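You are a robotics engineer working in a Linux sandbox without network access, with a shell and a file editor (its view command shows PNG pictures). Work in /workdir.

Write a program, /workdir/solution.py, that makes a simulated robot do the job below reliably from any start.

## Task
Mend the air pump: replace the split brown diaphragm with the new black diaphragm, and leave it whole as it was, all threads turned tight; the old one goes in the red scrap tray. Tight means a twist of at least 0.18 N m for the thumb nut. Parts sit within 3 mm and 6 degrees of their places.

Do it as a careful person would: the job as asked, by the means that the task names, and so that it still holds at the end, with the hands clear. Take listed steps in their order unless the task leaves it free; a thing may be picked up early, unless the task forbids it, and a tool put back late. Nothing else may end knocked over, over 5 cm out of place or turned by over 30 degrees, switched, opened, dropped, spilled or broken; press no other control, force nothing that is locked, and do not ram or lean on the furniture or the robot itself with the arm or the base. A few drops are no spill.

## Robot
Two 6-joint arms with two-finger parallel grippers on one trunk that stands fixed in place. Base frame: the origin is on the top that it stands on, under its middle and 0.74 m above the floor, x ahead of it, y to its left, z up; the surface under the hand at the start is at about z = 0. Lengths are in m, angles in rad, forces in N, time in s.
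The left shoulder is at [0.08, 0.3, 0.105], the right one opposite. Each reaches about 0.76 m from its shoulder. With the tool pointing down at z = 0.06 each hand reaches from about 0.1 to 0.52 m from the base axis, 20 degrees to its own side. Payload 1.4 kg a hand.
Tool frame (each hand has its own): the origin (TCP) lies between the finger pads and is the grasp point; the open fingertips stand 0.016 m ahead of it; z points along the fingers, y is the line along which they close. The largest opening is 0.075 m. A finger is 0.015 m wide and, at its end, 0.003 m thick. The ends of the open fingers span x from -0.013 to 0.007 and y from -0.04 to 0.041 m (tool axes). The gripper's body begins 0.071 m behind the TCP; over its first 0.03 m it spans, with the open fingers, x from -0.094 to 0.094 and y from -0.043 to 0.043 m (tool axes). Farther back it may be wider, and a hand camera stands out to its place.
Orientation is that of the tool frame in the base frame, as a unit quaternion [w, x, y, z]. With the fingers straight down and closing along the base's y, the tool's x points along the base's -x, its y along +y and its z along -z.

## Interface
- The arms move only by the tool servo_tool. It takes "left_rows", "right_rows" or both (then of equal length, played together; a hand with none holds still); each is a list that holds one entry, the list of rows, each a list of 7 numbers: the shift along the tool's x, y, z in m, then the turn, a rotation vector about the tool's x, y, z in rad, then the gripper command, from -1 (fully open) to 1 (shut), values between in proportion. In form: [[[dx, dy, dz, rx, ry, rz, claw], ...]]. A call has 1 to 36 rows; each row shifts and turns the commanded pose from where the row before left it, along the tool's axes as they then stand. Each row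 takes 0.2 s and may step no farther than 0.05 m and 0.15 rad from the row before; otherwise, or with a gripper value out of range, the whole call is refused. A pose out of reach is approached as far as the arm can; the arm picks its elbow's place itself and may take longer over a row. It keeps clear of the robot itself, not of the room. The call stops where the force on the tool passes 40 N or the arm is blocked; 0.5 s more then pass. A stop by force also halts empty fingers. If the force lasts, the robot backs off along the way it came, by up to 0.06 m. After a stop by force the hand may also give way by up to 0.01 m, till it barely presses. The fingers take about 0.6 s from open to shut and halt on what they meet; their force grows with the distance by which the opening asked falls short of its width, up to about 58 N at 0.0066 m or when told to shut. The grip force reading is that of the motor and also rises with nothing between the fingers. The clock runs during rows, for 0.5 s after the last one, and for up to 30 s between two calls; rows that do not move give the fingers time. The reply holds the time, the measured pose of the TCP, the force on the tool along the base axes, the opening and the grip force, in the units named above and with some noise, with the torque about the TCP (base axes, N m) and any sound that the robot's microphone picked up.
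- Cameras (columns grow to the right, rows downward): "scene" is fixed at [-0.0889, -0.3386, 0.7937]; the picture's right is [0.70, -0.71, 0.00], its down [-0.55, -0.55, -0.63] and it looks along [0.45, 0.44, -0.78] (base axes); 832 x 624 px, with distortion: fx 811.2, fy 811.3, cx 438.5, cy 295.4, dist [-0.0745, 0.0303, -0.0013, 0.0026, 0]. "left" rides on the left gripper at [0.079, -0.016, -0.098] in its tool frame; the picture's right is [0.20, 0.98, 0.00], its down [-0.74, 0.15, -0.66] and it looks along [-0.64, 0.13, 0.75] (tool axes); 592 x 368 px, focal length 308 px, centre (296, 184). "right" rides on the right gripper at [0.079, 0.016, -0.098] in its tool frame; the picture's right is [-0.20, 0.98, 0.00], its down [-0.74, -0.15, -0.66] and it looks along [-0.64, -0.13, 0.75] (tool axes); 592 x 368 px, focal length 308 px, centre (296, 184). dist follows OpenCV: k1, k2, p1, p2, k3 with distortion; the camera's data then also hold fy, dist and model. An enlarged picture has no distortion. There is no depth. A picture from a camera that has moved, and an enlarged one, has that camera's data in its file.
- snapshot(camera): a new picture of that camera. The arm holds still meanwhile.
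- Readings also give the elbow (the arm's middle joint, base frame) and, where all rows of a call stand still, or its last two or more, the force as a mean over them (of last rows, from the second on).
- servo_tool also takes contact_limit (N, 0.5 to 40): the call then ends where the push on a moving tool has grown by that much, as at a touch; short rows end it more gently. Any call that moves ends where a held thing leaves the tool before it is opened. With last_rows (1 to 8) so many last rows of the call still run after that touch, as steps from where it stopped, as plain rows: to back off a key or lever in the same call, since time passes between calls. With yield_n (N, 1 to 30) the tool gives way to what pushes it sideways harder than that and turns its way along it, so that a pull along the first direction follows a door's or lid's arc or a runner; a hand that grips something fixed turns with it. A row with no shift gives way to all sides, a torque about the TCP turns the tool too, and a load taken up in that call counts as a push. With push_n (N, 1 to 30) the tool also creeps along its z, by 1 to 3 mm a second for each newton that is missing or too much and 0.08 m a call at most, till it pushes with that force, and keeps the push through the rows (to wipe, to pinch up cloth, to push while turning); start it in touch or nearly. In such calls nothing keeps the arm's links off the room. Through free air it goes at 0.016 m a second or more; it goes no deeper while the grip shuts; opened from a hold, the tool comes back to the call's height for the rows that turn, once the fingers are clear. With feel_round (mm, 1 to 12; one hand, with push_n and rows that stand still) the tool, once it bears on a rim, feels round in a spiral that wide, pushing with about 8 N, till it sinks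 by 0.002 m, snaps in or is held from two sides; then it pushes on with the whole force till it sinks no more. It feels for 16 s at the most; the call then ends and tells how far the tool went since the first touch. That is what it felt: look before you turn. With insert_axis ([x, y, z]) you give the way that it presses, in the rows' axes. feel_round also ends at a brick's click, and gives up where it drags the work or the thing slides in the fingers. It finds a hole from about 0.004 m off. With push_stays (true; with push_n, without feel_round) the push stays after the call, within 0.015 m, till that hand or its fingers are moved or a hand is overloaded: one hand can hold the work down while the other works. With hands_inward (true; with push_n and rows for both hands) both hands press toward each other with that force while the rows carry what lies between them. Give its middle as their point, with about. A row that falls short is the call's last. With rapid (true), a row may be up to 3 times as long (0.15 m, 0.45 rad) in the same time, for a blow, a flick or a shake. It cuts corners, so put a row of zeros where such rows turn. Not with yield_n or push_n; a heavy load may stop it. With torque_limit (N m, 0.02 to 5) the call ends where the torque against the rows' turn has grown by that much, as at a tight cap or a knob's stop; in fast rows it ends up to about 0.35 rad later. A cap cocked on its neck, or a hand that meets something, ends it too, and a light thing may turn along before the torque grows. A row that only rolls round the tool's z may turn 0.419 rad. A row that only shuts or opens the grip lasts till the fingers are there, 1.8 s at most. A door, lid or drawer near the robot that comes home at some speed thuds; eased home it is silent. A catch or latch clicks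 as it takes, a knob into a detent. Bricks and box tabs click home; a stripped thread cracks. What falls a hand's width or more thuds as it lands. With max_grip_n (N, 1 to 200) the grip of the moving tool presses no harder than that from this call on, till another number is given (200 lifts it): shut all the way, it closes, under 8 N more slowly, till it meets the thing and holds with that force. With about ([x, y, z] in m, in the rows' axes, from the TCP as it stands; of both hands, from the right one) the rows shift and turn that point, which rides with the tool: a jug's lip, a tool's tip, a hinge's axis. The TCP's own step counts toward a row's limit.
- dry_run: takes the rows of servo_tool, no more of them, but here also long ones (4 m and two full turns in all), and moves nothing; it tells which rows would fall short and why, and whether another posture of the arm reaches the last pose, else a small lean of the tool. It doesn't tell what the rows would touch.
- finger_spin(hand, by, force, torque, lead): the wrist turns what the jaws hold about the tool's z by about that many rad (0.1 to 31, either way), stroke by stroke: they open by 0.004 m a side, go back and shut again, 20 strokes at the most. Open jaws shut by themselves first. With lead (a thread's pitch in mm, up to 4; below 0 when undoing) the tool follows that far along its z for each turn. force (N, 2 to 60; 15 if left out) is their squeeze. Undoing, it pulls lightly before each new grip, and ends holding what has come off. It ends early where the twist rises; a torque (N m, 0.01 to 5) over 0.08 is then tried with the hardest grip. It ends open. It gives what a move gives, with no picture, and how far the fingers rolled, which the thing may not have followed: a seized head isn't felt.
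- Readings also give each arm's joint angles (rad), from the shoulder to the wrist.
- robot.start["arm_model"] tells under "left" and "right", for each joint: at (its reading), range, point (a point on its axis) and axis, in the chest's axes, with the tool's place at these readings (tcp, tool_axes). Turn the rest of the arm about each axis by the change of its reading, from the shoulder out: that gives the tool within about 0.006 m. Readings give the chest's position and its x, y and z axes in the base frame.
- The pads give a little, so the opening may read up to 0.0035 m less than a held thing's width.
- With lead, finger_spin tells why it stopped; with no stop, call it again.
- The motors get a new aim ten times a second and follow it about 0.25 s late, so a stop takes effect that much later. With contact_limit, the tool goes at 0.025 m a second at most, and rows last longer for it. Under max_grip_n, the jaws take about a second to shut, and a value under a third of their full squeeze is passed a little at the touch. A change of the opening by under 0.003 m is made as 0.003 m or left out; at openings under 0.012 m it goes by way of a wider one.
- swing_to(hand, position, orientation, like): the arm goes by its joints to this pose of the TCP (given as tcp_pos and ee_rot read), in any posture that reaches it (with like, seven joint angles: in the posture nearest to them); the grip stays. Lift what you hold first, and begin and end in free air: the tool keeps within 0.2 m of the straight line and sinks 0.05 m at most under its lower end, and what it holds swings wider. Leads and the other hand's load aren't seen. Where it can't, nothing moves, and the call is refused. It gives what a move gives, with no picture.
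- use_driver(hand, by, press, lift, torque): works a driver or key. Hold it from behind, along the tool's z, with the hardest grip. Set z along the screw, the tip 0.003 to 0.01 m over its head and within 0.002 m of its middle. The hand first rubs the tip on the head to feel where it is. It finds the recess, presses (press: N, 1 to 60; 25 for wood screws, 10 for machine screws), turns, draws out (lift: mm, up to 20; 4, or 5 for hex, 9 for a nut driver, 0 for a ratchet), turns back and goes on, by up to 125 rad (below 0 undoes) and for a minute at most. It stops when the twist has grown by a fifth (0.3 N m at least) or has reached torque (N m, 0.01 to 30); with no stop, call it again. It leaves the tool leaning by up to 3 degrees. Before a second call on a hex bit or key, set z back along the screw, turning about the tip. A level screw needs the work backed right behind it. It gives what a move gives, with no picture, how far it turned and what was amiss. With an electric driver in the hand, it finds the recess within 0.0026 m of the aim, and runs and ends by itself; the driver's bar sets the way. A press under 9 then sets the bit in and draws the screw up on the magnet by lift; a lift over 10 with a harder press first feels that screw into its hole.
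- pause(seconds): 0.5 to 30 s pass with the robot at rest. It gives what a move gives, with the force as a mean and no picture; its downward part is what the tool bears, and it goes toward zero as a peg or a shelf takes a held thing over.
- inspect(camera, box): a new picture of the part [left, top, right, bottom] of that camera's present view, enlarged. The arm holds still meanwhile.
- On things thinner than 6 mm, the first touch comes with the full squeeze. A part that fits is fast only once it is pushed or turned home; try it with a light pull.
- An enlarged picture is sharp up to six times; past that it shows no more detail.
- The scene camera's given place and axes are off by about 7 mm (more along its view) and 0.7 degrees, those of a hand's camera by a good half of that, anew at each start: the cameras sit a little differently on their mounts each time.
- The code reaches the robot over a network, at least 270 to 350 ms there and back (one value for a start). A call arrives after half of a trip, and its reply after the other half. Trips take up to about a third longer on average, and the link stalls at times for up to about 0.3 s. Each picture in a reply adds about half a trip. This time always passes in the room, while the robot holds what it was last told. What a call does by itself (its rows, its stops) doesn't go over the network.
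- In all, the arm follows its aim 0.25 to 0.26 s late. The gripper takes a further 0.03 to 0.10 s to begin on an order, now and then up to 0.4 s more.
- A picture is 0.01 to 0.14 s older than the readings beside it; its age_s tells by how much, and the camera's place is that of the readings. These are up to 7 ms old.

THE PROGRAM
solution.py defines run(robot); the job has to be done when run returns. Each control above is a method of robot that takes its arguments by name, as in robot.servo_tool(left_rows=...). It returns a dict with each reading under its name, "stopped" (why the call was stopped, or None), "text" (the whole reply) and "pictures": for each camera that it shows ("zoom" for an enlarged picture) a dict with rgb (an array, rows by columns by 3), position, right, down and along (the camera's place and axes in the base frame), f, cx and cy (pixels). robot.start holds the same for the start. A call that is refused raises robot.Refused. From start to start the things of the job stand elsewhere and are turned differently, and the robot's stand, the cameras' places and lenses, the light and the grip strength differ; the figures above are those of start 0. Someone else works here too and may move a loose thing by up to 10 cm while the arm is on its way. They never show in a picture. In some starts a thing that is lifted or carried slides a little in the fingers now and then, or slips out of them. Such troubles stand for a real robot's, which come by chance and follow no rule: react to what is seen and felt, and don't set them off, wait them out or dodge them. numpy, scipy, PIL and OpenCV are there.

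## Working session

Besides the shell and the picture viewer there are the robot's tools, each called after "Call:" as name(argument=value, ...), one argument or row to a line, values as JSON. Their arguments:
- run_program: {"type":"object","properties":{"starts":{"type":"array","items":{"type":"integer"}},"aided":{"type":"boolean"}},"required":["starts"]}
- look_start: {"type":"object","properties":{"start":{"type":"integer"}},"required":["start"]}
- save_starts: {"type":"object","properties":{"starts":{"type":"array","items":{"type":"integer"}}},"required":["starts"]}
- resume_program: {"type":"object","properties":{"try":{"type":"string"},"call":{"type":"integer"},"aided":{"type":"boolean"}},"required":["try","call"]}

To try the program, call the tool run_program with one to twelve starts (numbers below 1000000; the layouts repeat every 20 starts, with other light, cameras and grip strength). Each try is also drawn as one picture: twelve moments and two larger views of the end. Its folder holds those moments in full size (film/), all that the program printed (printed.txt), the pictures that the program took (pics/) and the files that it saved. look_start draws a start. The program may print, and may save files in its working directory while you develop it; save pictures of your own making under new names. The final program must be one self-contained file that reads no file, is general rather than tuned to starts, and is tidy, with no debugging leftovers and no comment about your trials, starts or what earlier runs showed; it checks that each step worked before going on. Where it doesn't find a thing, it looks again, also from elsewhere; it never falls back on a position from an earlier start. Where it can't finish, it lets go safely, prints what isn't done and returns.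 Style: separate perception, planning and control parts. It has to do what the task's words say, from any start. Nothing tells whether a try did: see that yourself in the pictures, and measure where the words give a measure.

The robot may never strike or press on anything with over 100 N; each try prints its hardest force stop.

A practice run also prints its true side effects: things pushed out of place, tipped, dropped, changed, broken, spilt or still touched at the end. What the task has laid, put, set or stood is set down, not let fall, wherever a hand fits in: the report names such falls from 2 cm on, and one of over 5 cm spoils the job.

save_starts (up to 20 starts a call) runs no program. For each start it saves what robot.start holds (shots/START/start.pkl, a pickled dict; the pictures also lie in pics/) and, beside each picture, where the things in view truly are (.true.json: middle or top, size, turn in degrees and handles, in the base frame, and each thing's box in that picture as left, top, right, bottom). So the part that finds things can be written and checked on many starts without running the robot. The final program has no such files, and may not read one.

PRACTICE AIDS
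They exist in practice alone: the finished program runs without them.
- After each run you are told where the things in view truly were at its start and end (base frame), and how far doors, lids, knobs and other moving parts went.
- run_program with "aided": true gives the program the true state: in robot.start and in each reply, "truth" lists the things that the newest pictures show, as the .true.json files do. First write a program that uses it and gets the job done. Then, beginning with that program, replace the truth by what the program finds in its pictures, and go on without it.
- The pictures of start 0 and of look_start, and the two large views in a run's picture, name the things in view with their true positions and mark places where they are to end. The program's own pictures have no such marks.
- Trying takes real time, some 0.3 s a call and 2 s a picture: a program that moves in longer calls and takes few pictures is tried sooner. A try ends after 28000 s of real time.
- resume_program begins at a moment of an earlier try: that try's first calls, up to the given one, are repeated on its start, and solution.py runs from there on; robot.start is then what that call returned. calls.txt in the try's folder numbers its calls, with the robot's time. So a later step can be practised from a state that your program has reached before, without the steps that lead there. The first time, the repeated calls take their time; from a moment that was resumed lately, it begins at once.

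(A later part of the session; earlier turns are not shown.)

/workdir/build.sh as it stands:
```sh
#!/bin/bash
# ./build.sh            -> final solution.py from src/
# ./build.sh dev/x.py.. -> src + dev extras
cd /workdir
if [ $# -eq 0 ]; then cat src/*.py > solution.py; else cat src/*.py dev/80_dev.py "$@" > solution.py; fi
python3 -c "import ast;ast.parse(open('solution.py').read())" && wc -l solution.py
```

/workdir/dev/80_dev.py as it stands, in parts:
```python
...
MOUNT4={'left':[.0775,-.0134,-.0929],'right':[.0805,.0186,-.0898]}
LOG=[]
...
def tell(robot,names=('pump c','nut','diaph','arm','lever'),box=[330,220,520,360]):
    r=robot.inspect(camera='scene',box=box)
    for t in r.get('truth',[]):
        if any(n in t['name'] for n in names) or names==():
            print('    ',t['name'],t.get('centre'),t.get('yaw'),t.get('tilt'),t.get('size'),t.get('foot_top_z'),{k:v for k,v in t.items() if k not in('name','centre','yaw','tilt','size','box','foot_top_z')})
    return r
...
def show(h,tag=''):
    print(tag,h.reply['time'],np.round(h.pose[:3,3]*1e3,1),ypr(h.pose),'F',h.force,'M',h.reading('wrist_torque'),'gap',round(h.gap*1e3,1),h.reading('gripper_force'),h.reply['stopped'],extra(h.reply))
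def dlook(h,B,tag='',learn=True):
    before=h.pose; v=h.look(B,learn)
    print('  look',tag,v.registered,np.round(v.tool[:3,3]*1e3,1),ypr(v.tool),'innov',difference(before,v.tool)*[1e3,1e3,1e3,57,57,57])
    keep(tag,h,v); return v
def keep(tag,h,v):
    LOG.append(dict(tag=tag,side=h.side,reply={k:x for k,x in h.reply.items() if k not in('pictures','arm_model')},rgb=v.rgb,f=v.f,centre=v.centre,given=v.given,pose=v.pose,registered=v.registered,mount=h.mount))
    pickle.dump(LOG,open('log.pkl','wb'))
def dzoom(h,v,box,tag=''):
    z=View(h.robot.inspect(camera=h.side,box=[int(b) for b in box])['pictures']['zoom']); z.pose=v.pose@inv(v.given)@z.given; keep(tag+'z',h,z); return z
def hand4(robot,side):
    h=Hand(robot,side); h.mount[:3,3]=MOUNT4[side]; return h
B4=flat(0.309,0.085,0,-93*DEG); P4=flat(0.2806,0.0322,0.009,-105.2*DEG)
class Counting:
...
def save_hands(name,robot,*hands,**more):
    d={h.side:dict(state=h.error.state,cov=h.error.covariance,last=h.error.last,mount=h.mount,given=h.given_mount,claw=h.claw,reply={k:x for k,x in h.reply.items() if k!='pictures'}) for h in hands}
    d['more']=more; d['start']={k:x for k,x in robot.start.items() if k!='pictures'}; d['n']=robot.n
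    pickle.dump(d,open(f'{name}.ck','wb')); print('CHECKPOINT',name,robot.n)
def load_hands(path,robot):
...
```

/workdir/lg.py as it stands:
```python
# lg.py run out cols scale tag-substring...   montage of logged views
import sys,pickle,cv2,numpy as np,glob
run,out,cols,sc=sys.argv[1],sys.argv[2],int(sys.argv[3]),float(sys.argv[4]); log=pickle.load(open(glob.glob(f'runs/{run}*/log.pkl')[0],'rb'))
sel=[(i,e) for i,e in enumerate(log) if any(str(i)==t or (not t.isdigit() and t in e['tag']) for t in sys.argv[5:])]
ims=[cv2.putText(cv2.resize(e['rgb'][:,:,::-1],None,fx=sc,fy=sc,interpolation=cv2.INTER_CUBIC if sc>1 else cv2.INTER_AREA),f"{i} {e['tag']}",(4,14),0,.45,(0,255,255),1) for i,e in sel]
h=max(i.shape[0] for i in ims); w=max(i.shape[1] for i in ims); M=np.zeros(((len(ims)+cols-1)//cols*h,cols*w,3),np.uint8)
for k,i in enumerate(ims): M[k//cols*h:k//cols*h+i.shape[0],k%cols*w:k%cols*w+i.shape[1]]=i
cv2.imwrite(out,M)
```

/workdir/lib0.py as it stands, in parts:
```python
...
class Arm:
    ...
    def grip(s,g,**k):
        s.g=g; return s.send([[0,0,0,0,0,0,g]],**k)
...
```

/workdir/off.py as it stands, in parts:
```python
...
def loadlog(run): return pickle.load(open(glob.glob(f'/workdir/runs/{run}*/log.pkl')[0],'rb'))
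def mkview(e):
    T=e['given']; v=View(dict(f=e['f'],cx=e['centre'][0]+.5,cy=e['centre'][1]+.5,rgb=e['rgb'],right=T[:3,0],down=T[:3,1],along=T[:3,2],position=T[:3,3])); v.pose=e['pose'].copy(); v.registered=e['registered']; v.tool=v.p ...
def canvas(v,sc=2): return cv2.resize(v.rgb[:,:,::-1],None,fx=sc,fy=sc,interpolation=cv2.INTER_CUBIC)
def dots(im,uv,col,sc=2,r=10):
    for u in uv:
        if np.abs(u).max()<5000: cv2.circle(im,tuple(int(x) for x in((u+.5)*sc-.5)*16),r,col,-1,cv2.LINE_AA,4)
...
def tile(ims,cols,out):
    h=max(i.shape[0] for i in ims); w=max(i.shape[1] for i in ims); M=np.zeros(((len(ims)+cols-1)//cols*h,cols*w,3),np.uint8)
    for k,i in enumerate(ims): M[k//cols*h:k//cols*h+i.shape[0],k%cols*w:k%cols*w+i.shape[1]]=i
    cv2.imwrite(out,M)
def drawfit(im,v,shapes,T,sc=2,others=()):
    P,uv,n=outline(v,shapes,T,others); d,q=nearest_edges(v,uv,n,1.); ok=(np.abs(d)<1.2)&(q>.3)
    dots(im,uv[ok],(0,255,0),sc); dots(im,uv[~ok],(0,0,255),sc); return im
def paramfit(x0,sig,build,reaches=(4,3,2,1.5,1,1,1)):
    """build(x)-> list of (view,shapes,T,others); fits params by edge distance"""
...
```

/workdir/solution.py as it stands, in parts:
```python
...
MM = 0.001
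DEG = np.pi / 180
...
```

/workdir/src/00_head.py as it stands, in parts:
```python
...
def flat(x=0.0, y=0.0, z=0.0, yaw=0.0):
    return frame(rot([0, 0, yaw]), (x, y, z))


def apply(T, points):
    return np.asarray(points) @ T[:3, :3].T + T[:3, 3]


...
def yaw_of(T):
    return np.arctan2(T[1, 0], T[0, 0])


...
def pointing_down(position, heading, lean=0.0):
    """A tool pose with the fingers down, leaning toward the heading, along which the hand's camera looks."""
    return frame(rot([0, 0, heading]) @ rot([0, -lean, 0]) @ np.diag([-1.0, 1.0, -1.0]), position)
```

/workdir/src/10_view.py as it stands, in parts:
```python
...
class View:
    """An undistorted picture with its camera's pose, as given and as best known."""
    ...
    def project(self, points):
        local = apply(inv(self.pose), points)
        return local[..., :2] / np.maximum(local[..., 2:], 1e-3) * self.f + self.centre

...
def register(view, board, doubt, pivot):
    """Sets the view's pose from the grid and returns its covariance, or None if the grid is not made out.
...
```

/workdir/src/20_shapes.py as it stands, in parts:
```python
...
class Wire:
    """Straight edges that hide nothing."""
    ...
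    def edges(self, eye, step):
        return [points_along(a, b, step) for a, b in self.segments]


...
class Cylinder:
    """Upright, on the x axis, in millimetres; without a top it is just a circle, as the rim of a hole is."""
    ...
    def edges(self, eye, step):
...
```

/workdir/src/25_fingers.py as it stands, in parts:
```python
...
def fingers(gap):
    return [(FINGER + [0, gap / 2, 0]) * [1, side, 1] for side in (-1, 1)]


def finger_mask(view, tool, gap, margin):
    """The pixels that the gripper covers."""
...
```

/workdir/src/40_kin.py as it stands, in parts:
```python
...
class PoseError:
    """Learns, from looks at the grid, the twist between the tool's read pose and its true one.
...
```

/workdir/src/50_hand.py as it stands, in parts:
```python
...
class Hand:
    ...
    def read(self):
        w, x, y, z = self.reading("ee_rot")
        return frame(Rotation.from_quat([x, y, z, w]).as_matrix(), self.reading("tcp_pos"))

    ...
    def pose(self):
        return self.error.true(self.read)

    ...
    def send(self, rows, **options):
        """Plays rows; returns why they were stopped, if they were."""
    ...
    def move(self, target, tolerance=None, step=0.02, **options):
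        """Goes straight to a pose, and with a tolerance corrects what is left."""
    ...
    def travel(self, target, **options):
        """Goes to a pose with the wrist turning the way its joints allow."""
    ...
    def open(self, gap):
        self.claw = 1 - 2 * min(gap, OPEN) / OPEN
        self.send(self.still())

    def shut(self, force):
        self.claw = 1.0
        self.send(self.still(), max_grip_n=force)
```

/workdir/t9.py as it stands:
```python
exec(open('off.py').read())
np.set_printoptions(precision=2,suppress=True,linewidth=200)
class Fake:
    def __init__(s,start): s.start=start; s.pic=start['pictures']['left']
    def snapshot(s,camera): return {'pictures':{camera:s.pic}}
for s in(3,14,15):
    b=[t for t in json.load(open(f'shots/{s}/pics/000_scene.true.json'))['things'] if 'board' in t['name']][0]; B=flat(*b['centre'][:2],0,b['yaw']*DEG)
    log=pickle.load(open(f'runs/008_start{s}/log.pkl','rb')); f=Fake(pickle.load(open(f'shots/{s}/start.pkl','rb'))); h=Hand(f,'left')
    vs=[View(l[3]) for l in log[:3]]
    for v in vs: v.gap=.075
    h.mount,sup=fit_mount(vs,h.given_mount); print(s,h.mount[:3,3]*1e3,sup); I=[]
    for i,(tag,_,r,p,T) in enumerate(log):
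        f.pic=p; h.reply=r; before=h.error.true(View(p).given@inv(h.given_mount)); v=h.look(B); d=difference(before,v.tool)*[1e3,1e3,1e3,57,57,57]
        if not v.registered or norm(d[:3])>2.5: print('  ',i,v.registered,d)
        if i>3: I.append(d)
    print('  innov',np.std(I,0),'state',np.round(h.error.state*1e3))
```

```bash
cd /workdir
sed -i 's/^MOUNT4=.*/MOUNT4={"left":[.0784,-.0133,-.0931],"right":[.0808,.0189,-.0904]}/' dev/80_dev.py
cat > dev/e5.py <<'EOF'
def run(robot):
    robot,(L,),_=load_hands('/workdir/runs/013_start4/old.ck',robot); B=B4; L.mount[:3,3]=MOUNT4['left']
    L.error=PoseError(L.kinematics); v=dlook(L,B,'pre')
    P=flat(.281,.032,.009,-105.6*DEG); hd=yaw_of(P); c=apply(P,[-.012,0,.04])
    for h,lean,back,z in((-15,22,.06,.085),(-60,-3,-.03,.105),(45,0,.0,.105)):
        u=np.array([np.cos(h*DEG),np.sin(h*DEG),0])
        L.travel(pointing_down([*(c-u*back)[:2],z],h*DEG,lean*DEG)); v=dlook(L,B,f'old{h}')
        k=np.clip(v.project(c),[148,92],[444,276]); dzoom(L,v,[k[0]-148,k[1]-92,k[0]+148,k[1]+92],f'old{h}')
    L.travel(pointing_down([*c[:2],.09],hd)); v=dlook(L,B,'pre')
    G=pointing_down([*c[:2],.0505],hd); L.move(G,tolerance=.001); v=dlook(L,B,'old low'); L.move(G,tolerance=.001); show(L,'at'); L.shut(40); show(L,'shut')
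    save_hands('grip',robot,L)
    for i in range(10):
        L.send([[0,0,-.001,0,0,0,1]]*2); show(L,'up'); tell(robot,('chassis','split'))
    print('.'+' '*2500+'.')
EOF
./build.sh dev/e5.py
```

```text
760 solution.py
```

Call:
resume_program(
  try="013_start4",
  call=261,
  aided=true,
)

```text
start 4: the program ran to its end; ended at 546 s after 39 calls; force stops 0; side effects: ap old is still touched; picture: runs/014_start4/film.png
truly, at the start (base frame, m): air pump chassis middle [0.281, 0.032, 0.043], turned -105.0 degrees; air pump cover middle [0.281, 0.032, 0.049], turned -105.0 degrees; new black diaphragm middle [0.191, 0.235, 0.022], turned -74.0 degrees; thumb nut middle [0.298, 0.095, 0.075], turned -105.0 degrees; thumb nut middle [0.264, -0.032, 0.075], turned -105.0 degrees; scrap top [0.238, -0.127, 0.013], turned -93.0 degrees; grey project board middle [0.309, 0.085, 0.005], turned -93.0 degrees; red scrap tray middle [0.238, -0.127, 0.02], turned -93.0 degrees; air pump leaflet middle [0.583, 0.093, 0.133], turned -90.0 degrees; orange towel middle [0.389, 0.569, 0.022], its own corners [[0.479, 0.58, 0.003], [0.396, 0.669, 0.003], [0.305, 0.68, 0.022], [0.308, 0.441, 0.005]], 30% lying open; cream laundry basket middle [0.54, -0.635, 0.045], turned 90.0 degrees; teal t-shirt middle [0.544, -0.658, 0.046], its own corners (two of the hem, then the upper outer ends) [[0.662, -0.655, 0.007], [0.533, -0.676, 0.005], [0.63, -0.528, 0.006], [0.622, -0.722, 0.005]], the middle of its top edge [0.428, -0.627, 0.007], 13% lying open
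truly, at the end (base frame, m): air pump chassis middle [0.281, 0.032, 0.049], turned -106.0 degrees; air pump cover middle [0.401, 0.17, 0.027], turned -90.0 degrees; new black diaphragm middle [0.191, 0.235, 0.022], turned -74.0 degrees; thumb nut middle [0.331, 0.209, 0.017], turned 88.0 degrees; thumb nut middle [0.332, 0.279, 0.017], turned 116.0 degrees; split brown diaphragm middle [0.285, 0.043, 0.051], turned -106.0 degrees; scrap top [0.238, -0.127, 0.013], turned -93.0 degrees; grey project board middle [0.309, 0.085, 0.005], turned -93.0 degrees; red scrap tray middle [0.238, -0.127, 0.02], turned -93.0 degrees; air pump leaflet middle [0.583, 0.093, 0.133], turned -90.0 degrees; cream laundry basket middle [0.54, -0.635, 0.045], turned 90.0 degrees; teal t-shirt middle [0.544, -0.658, 0.046], its own corners (two of the hem, then the upper outer ends) [[0.662, -0.655, 0.007], [0.533, -0.676, 0.005], [0.63, -0.528, 0.006], [0.622, -0.722, 0.005]], the middle of its top edge [0.428, -0.627, 0.007], 13% lying open
                                                                                                                                                                                                                                                                                                                                                                                                                                                                                                                                                                                                                                                                                                                                                                                                                                                                                                                                                                                                                                                                                                                                                                                                                                                                                                                                                                                                             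                                                                                                                                                                                                                                                                                                                                                                                                                                                                                                                                                                                                                                                                                                                                                                                                                                                                                                                                                                                                                                                                                                                                                                                     .
```

```bash
cd /workdir && cat runs/014_start4/printed.txt | cut -c1-200 | head -90; python3 lg.py 014 v/a.png 2 1.1 old-15z old-60z old45z 'old low'
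```

```text
  look pre True [284.4  43.1 104.7] [-106.    -0.2    0.7] innov [ -0.74 -13.11   2.29  -3.46  -2.01  -0.01]
  look old-15 True [227.7  58.4  86.5] [-14.9 -21.8   0.3] innov [ 0.14  1.15  1.6   0.15 -0.05  0.05]
  look old-60 True [299.8  21.2 105.1] [-59.4   2.8  -0.1] innov [ 2.42  0.7  -0.47 -0.18 -0.32  0.43]
  look old45 True [283.9  41.3 102.8] [45.   0.1 -0.1] innov [-1.09 -1.08 -0.19  0.08 -0.04 -0.18]
  look pre True [285.7  45.6  89.8] [-105.3    0.5    0.1] innov [ 1.25  1.32 -0.11  0.17 -0.22  0.08]
  look old low True [285.3  44.5  50.2] [-105.8    0.4    0.3] innov [ 1.26  0.92 -0.28 -0.01 -0.26  0.05]
at 525.9 [284.5  43.2  50.7] [-105.6    0.1    0.2] F [-0.7  0.4 -0.6] M [ 0.    0.06 -0.01] gap 44.0 0.0 None []
shut 527.6 [283.   44.1  50.5] [-105.5    0.1   -0.3] F [-0.4  2.  -0.2] M [-0.09  0.06 -0.05] gap 27.0 38.1 None []
CHECKPOINT grip 280
up 528.9 [283.   44.2  50.6] [-105.5    0.1   -0.3] F [-2.   3.7 -2. ] M [-0.01  0.   -0.07] gap 27.0 37.2 None []
     air pump chassis [0.281, 0.032, 0.043] -106.0 0 [0.156, 0.056, 0.067] [0.009, 0.076] {}
     split brown diaphragm [0.285, 0.044, 0.044] -106.0 0 [0.028, 0.028, 0.026] [0.031, 0.057] {}
up 530.7 [282.9  44.4  50.7] [-105.5    0.1   -0.3] F [-1.8  3.7 -1.8] M [-0.04 -0.01 -0.02] gap 27.0 38.1 None []
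     air pump chassis [0.281, 0.032, 0.043] -106.0 0 [0.156, 0.056, 0.067] [0.009, 0.076] {}
     split brown diaphragm [0.285, 0.044, 0.044] -106.0 0 [0.028, 0.028, 0.026] [0.031, 0.057] {}
up 532.6 [282.9  44.3  51. ] [-105.5    0.3   -0.6] F [-0.9  2.6 -3.3] M [ 0.01 -0.03 -0.02] gap 27.0 37.8 None []
     air pump chassis [0.281, 0.032, 0.043] -106.0 0 [0.156, 0.056, 0.067] [0.009, 0.076] {}
     split brown diaphragm [0.285, 0.044, 0.044] -106.0 0 [0.028, 0.028, 0.026] [0.031, 0.057] {}
up 534.3 [283.1  44.7  51.2] [-105.4    0.3   -0.6] F [ 0.3  0.2 -4.5] M [ 0.   -0.07 -0.01] gap 27.0 37.6 None []
     air pump chassis [0.281, 0.032, 0.043] -106.0 0 [0.156, 0.056, 0.067] [0.009, 0.076] {}
     split brown diaphragm [0.285, 0.044, 0.044] -106.0 0 [0.028, 0.028, 0.026] [0.031, 0.057] {}
up 536.2 [282.7  44.7  51.4] [-105.4    0.4   -0.7] F [-1.1  2.5 -5.5] M [ 0.1  -0.05  0.01] gap 27.0 37.9 None []
     air pump chassis [0.281, 0.032, 0.043] -106.0 1 [0.156, 0.056, 0.067] [0.009, 0.077] {}
     split brown diaphragm [0.284, 0.044, 0.045] -106.0 1 [0.028, 0.028, 0.026] [0.031, 0.058] {}
up 537.9 [282.6  44.7  53.9] [-105.4    0.3   -0.8] F [-0.9  1.8 -6.5] M [ 0.13 -0.08  0.01] gap 27.0 37.5 None []
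     air pump chassis [0.281, 0.032, 0.045] -106.0 1 [0.156, 0.056, 0.067] [0.011, 0.079] {}
     split brown diaphragm [0.284, 0.044, 0.047] -106.0 1 [0.028, 0.028, 0.026] [0.034, 0.06] {}
up 539.7 [282.8  44.4  54.9] [-105.5    0.5   -1. ] F [-1.3  2.5 -5.8] M [ 0.13 -0.09  0.  ] gap 27.0 37.8 None []
     air pump chassis [0.281, 0.032, 0.046] -106.0 1 [0.156, 0.056, 0.067] [0.012, 0.081] {}
     split brown diaphragm [0.285, 0.044, 0.048] -106.0 1 [0.028, 0.028, 0.026] [0.035, 0.061] {}
up 541.5 [282.8  44.3  54.9] [-105.5    0.6   -1.1] F [-1.7  2.1 -5.6] M [ 0.15 -0.1   0.  ] gap 27.0 37.2 None []
     air pump chassis [0.281, 0.032, 0.046] -106.0 1 [0.156, 0.056, 0.067] [0.011, 0.081] {}
     split brown diaphragm [0.285, 0.044, 0.048] -106.0 1 [0.028, 0.028, 0.026] [0.034, 0.061] {}
up 543.3 [282.6  44.1  56.7] [-105.5    0.7   -1.1] F [-1.   0.9 -6.5] M [ 0.16 -0.07  0.02] gap 27.0 37.3 None []
     air pump chassis [0.281, 0.032, 0.048] -106.0 1 [0.156, 0.056, 0.067] [0.013, 0.083] {}
     split brown diaphragm [0.285, 0.043, 0.05] -106.0 1 [0.028, 0.028, 0.026] [0.036, 0.063] {}
up 545.2 [282.7  44.   58.3] [-105.5    0.7   -1.2] F [-1.1  1.9 -7.8] M [ 0.14 -0.07 -0.01] gap 27.0 37.8 None []
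     air pump chassis [0.281, 0.032, 0.049] -106.0 1 [0.156, 0.056, 0.067] [0.014, 0.084] {}
     split brown diaphragm [0.285, 0.043, 0.051] -106.0 1 [0.028, 0.028, 0.026] [0.038, 0.065] {}
.                                                                                                                                                                                                       
```

View /workdir/v/a.png

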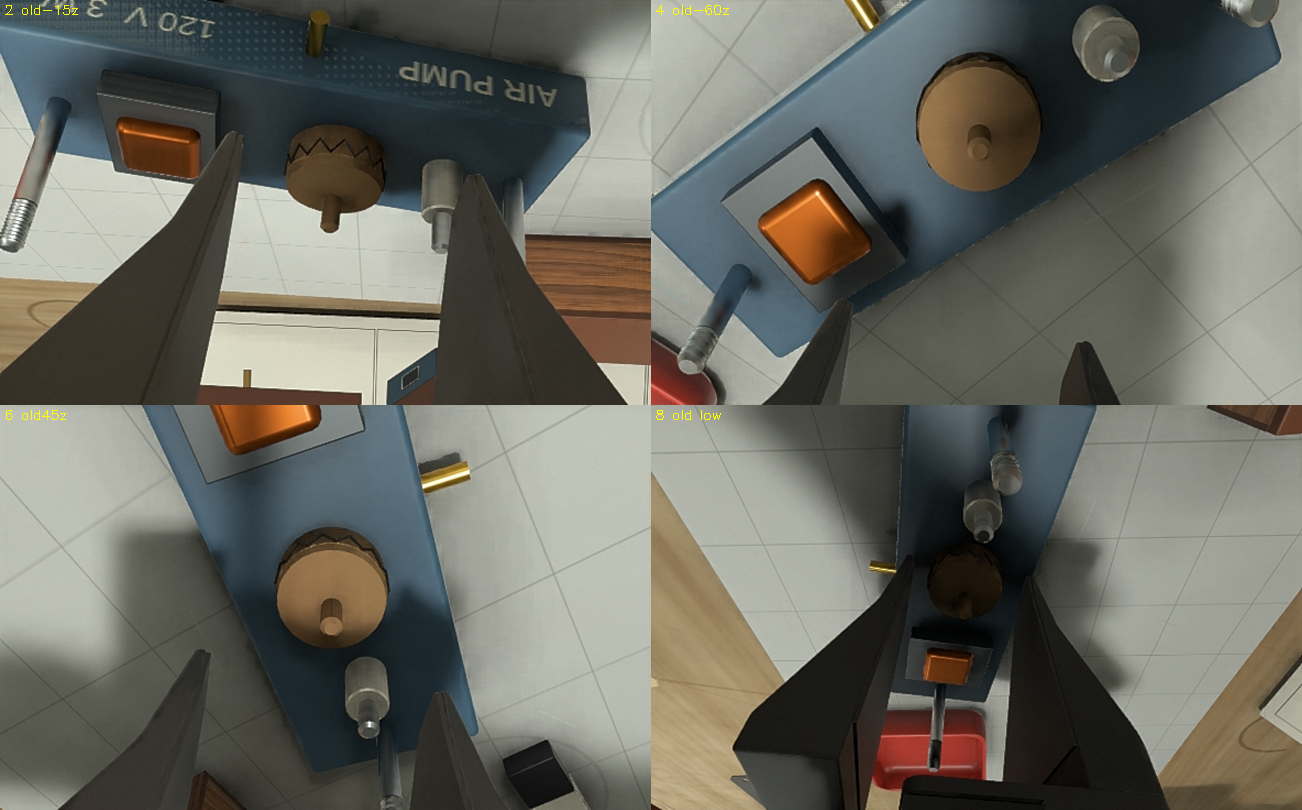

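```bash
cd /workdir
cat > t13.py <<'EOF'
exec(open('off.py').read())
np.set_printoptions(precision=2,suppress=True,linewidth=200)
M=None
def prep(run,tags):
    log=loadlog(run); out=[]
    for i,e in enumerate(log):
        if e['tag'].rstrip('z') in tags:
            v=mkview(e); v.gap=e['reply']['left_finger_gap']; v.covered=finger_mask(v,v.tool,v.gap,4); v.tag=e['tag']; v.gradients
            if e['f']<400:
                c=register(v,B4,np.diag([.002]*3+[.01]*3)**2,inv(e['mount'])[:3,3]); last=v
            else: v.pose=last.pose@inv(last.given)@v.given
            out.append(v)
    return out
if __name__=='__main__':
  V=[v for v in prep('014',('old-15','old-60','old45'))+prep('013',('old-15','old-105','old-60','old60')) if v.f>400]
  names='px py pyaw L W H studx studr studtop dx dr dtop sr stop postx postr posttop pinr pintop cx0 cx1 cw ctop ox0 ox1 ow otop'.split()
  x0=np.array([281,32,-105.6,78,28,22,66,3,67,-12,14,38,2.5,48,-45,6,38,2.6,48,23,51,18,32,28,46,10,37.])
  sig=np.r_[1,1,1,.3,.3,.3,.3,.5,.3,[1.5]*18]
  def model(p):
    return [Box([-p['L'],-p['W'],0],[p['L'],p['W'],p['H']]),Cylinder(-p['studx'],p['studr'],22,p['studtop']),Cylinder(p['studx'],p['studr'],22,p['studtop']),Cylinder(p['dx'],p['dr'],22,p['dtop']),Cylinder(p['dx'],p['sr'],p['dtop'],p['stop']),
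      Cylinder(p['postx'],p['postr'],22,p['posttop']),Cylinder(p['postx'],p['pinr'],p['posttop'],p['pintop']),Box([p['cx0'],-p['cw'],22],[p['cx1'],p['cw'],p['ctop']]),Box([p['ox0'],-p['ow'],p['ctop']],[p['ox1'],p['ow'],p['otop']])]
  def build(x):
    p=dict(zip(names,x)); T=flat(p['px']*MM,p['py']*MM,.009,p['pyaw']*DEG); m=model(p); return [(v,m,T,()) for v in V]
  x,sd=paramfit(x0,sig,build,(8,8,6,6,4,3,2,1.5,1,1)); print({n:round(a,1) for n,a in zip(names,x.tolist())})
  tile([drawfit(canvas(v,1.2),v,sh,T,1.2) for v,sh,T,_ in build(x)][:4],2,'v/a.png')
EOF
python3 t13.py
```

```text
{'px': 280.6, 'py': 32.9, 'pyaw': -105.4, 'L': 77.9, 'W': 27.8, 'H': 20.8, 'studx': 66.1, 'studr': 3.0, 'studtop': 66.6, 'dx': -12.2, 'dr': 13.7, 'dtop': 35.2, 'sr': 2.6, 'stop': 47.0, 'postx': -44.1, 'postr': 6.1, 'posttop': 37.6, 'pinr': 2.9, 'pintop': 48.2, 'cx0': 22.2, 'cx1': 51.8, 'cw': 18.9, 'ctop': 29.8, 'ox0': 29.0, 'ox1': 49.6, 'ow': 9.0, 'otop': 33.7}
```

View /workdir/v/a.png

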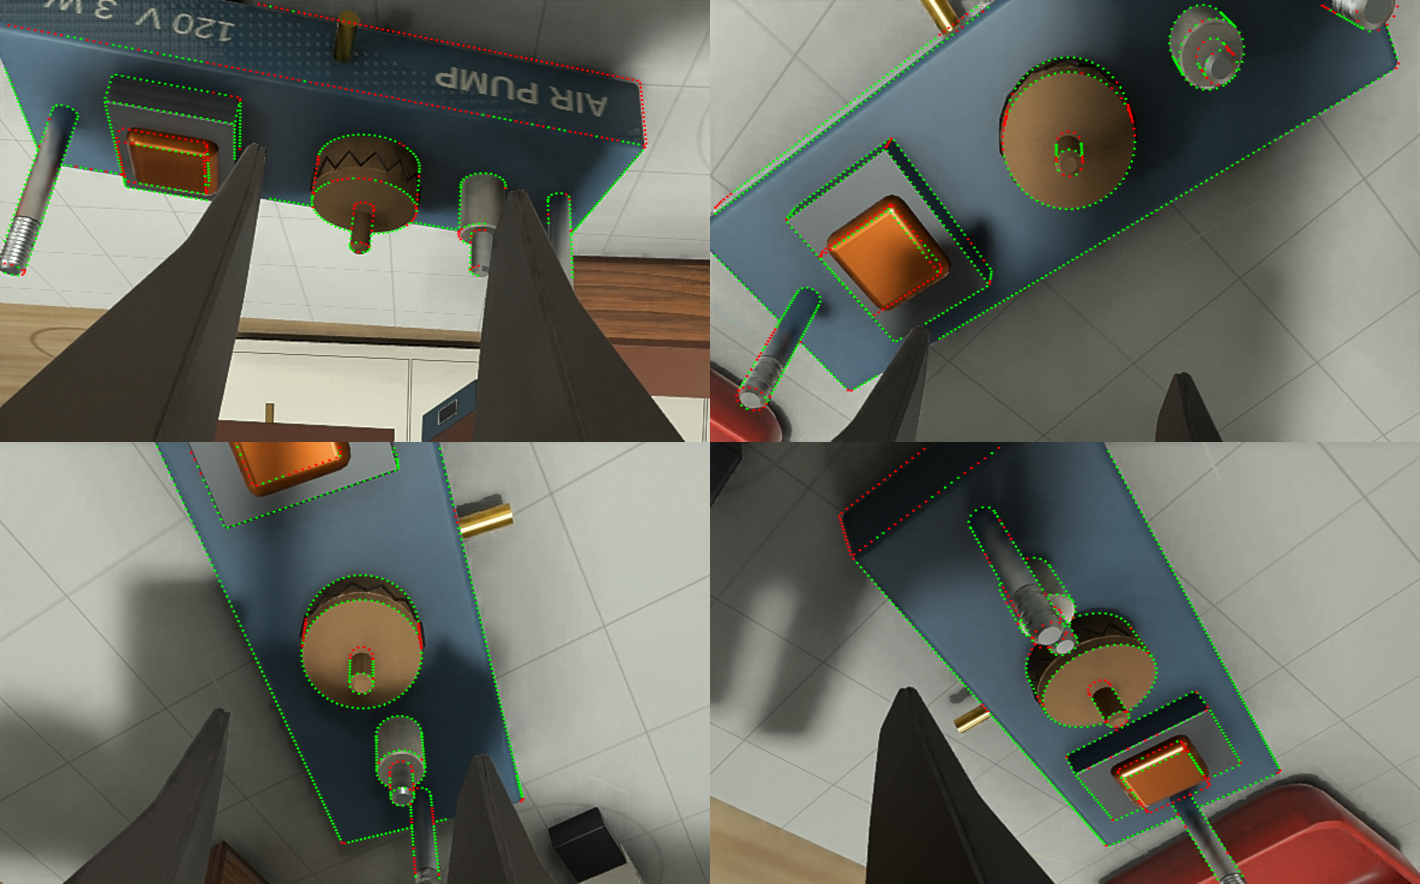

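```bash
cd /workdir
cat > dev/e6.py <<'EOF'
def run(robot):
    robot=Counting(robot); L=hand4(robot,'left'); R=hand4(robot,'right'); B=B4
    R.open(0); L.travel(pointing_down([.33,.3,.10],0,30*DEG)); dlook(L,B,'a')
    R.travel(pointing_down([.33,-.1,.13],50*DEG,10*DEG)); dlook(R,B,'r')
    for hd,lean in((130,0),(50,10),(-30,0)):
        R.travel(pointing_down([.33,.02,.125],hd*DEG,lean*DEG)); dlook(R,B,'r')
        v=View(robot.snapshot(camera='scene')['pictures']['scene']); c=v.project(apply(R.pose,[-.03,0,-.1])); z=View(robot.inspect(camera='scene',box=[int(max(0,c[0]-200)),int(max(0,c[1]-150)),int(c[0]+200),int(max(0,c[1]-150)+300)])['pictures']['zoom']); keep('scene',R,z); LOG[-1]['tool']=R.pose
        L.travel(pointing_down([.33,.2,.11],-88*DEG,38*DEG)); v=dlook(L,B,'l',False); LOG[-1]['tool']=R.pose; pickle.dump(LOG,open('log.pkl','wb'))
    print('.'+' '*2500+'.')
EOF
./build.sh dev/e6.py
```

```text
755 solution.py
```

Call:
run_program(
  starts=[4],
  aided=true,
)

```text
start 4: the program ran to its end; ended at 32 s after 25 calls; force stops 0; side effects: none; picture: runs/015_start4/film.png
truly, at the start (base frame, m): air pump chassis middle [0.281, 0.032, 0.043], turned -105.0 degrees; air pump cover middle [0.281, 0.032, 0.049], turned -105.0 degrees; new black diaphragm middle [0.191, 0.235, 0.022], turned -74.0 degrees; thumb nut middle [0.298, 0.095, 0.075], turned -105.0 degrees; thumb nut middle [0.264, -0.032, 0.075], turned -105.0 degrees; scrap top [0.238, -0.127, 0.013], turned -93.0 degrees; grey project board middle [0.309, 0.085, 0.005], turned -93.0 degrees; red scrap tray middle [0.238, -0.127, 0.02], turned -93.0 degrees; air pump leaflet middle [0.583, 0.093, 0.133], turned -90.0 degrees; orange towel middle [0.389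, 0.569, 0.022], its own corners [[0.479, 0.58, 0.003], [0.396, 0.669, 0.003], [0.305, 0.68, 0.022], [0.308, 0.441, 0.005]], 30% lying open; cream laundry basket middle [0.54, -0.635, 0.045], turned 90.0 degrees; teal t-shirt middle [0.544, -0.658, 0.046], its own corners (two of the hem, then the upper outer ends) [[0.662, -0.655, 0.007], [0.533, -0.676, 0.005], [0.63, -0.528, 0.006], [0.622, -0.722, 0.005]], the middle of its top edge [0.428, -0.627, 0.007], 13% lying open
truly, at the end (base frame, m): air pump chassis middle [0.281, 0.032, 0.043], turned -105.0 degrees; air pump cover middle [0.281, 0.032, 0.049], turned -105.0 degrees; new black diaphragm middle [0.191, 0.235, 0.022], turned -74.0 degrees; thumb nut middle [0.298, 0.095, 0.075], turned -105.0 degrees; thumb nut middle [0.264, -0.032, 0.075], turned -105.0 degrees; scrap top [0.238, -0.127, 0.013], turned -93.0 degrees; grey project board middle [0.309, 0.085, 0.005], turned -93.0 degrees; red scrap tray middle [0.238, -0.127, 0.02], turned -93.0 degrees; air pump leaflet middle [0.583, 0.093, 0.133], turned -90.0 degrees; orange towel middle [0.389, 0.569, 0.022], its own corners [[0.479, 0.58, 0.003], [0.396, 0.669, 0.003], [0.305, 0.68, 0.022], [0.308, 0.441, 0.005]], 30% lying open
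                                                                                                                                                                                                                                                                                                                                                                                                                                                                                                                                                                                                                                                                                                                                                                                                                                                                                                                                                                                                                                                                                                                                                                                                                                                                                                                                                                                                                                                                                                                                                                                                                                                                                                                                                                                                                                                                                                                                                                                                                                                                                                                                                                                                                                                                                                                                                                                                                                                                                                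                                                                                                  .
```

```bash
cd /workdir && cat runs/015_start4/printed.txt | cut -c1-200 | head -20; cat > t14.py <<'EOF'
exec(open('off.py').read())
ims=[]
sh=[Box([-94,-43,-101],[6,43,-71]),Box([6,-5,-125],[94,40,-85]),Wire([f[list(e)] for f in fingers(0) for e in FINGER_EDGES]),Wire([[(-.044,0,-.1),(-.044,0,-.185)]])]
for e in loadlog('015'):
    if 'tool' in e:
        v=mkview(e); sc=.7 if e['tag']=='scene' else 1.3; im=canvas(v,sc); im=(255*(im/255.)**.6).astype(np.uint8)
        for s in sh: dots(im,v.project(apply(e['tool'],np.vstack([p for p,_ in s.edges(0,.004)]))),(0,255,0),sc,9)
        ims.append(im)
tile(ims,2,'v/a.png')
EOF
python3 t14.py
```

```text
  look a True [336.1 299.7 113.5] [  0.1 -34.6  -0.3] innov [ 5.59  0.04 14.26 -0.37 -4.39 -0.11]
  look r True [ 338.9 -100.5  132.8] [53.1 -9.1 -1.9] innov [ 9.8   0.4   2.53 -1.65 -1.12  2.74]
  look r True [333.6  20.6 125.8] [129.4   0.4  -0.3] innov [ 4.16  0.14 -0.66 -0.33 -0.27 -0.35]
  look l True [329.4 203.2 106.1] [-87.5 -38.    0.2] innov [ 0.57  1.22 -3.96 -0.04 -0.24  0.4 ]
  look r True [326.9  22.  122.7] [50.9 -9.3 -0.1] innov [-3.43  0.14 -0.01 -0.36 -0.04  0.3 ]
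  look l True [329.4 200.8 106. ] [-87.7 -38.    0. ] innov [ 0.52  0.99 -3.88 -0.04 -0.22  0.25]
  look r True [330.   16.8 125.3] [-30.   -0.1   0.3] innov [-0.52 -2.02 -0.58  0.29  0.14  0.22]
  look l True [331.1 200.4 106.6] [-87.9 -37.9   0.1] innov [ 0.67  0.85 -4.13  0.08 -0.12  0.19]
.                                                                                                                                                                                                       
```

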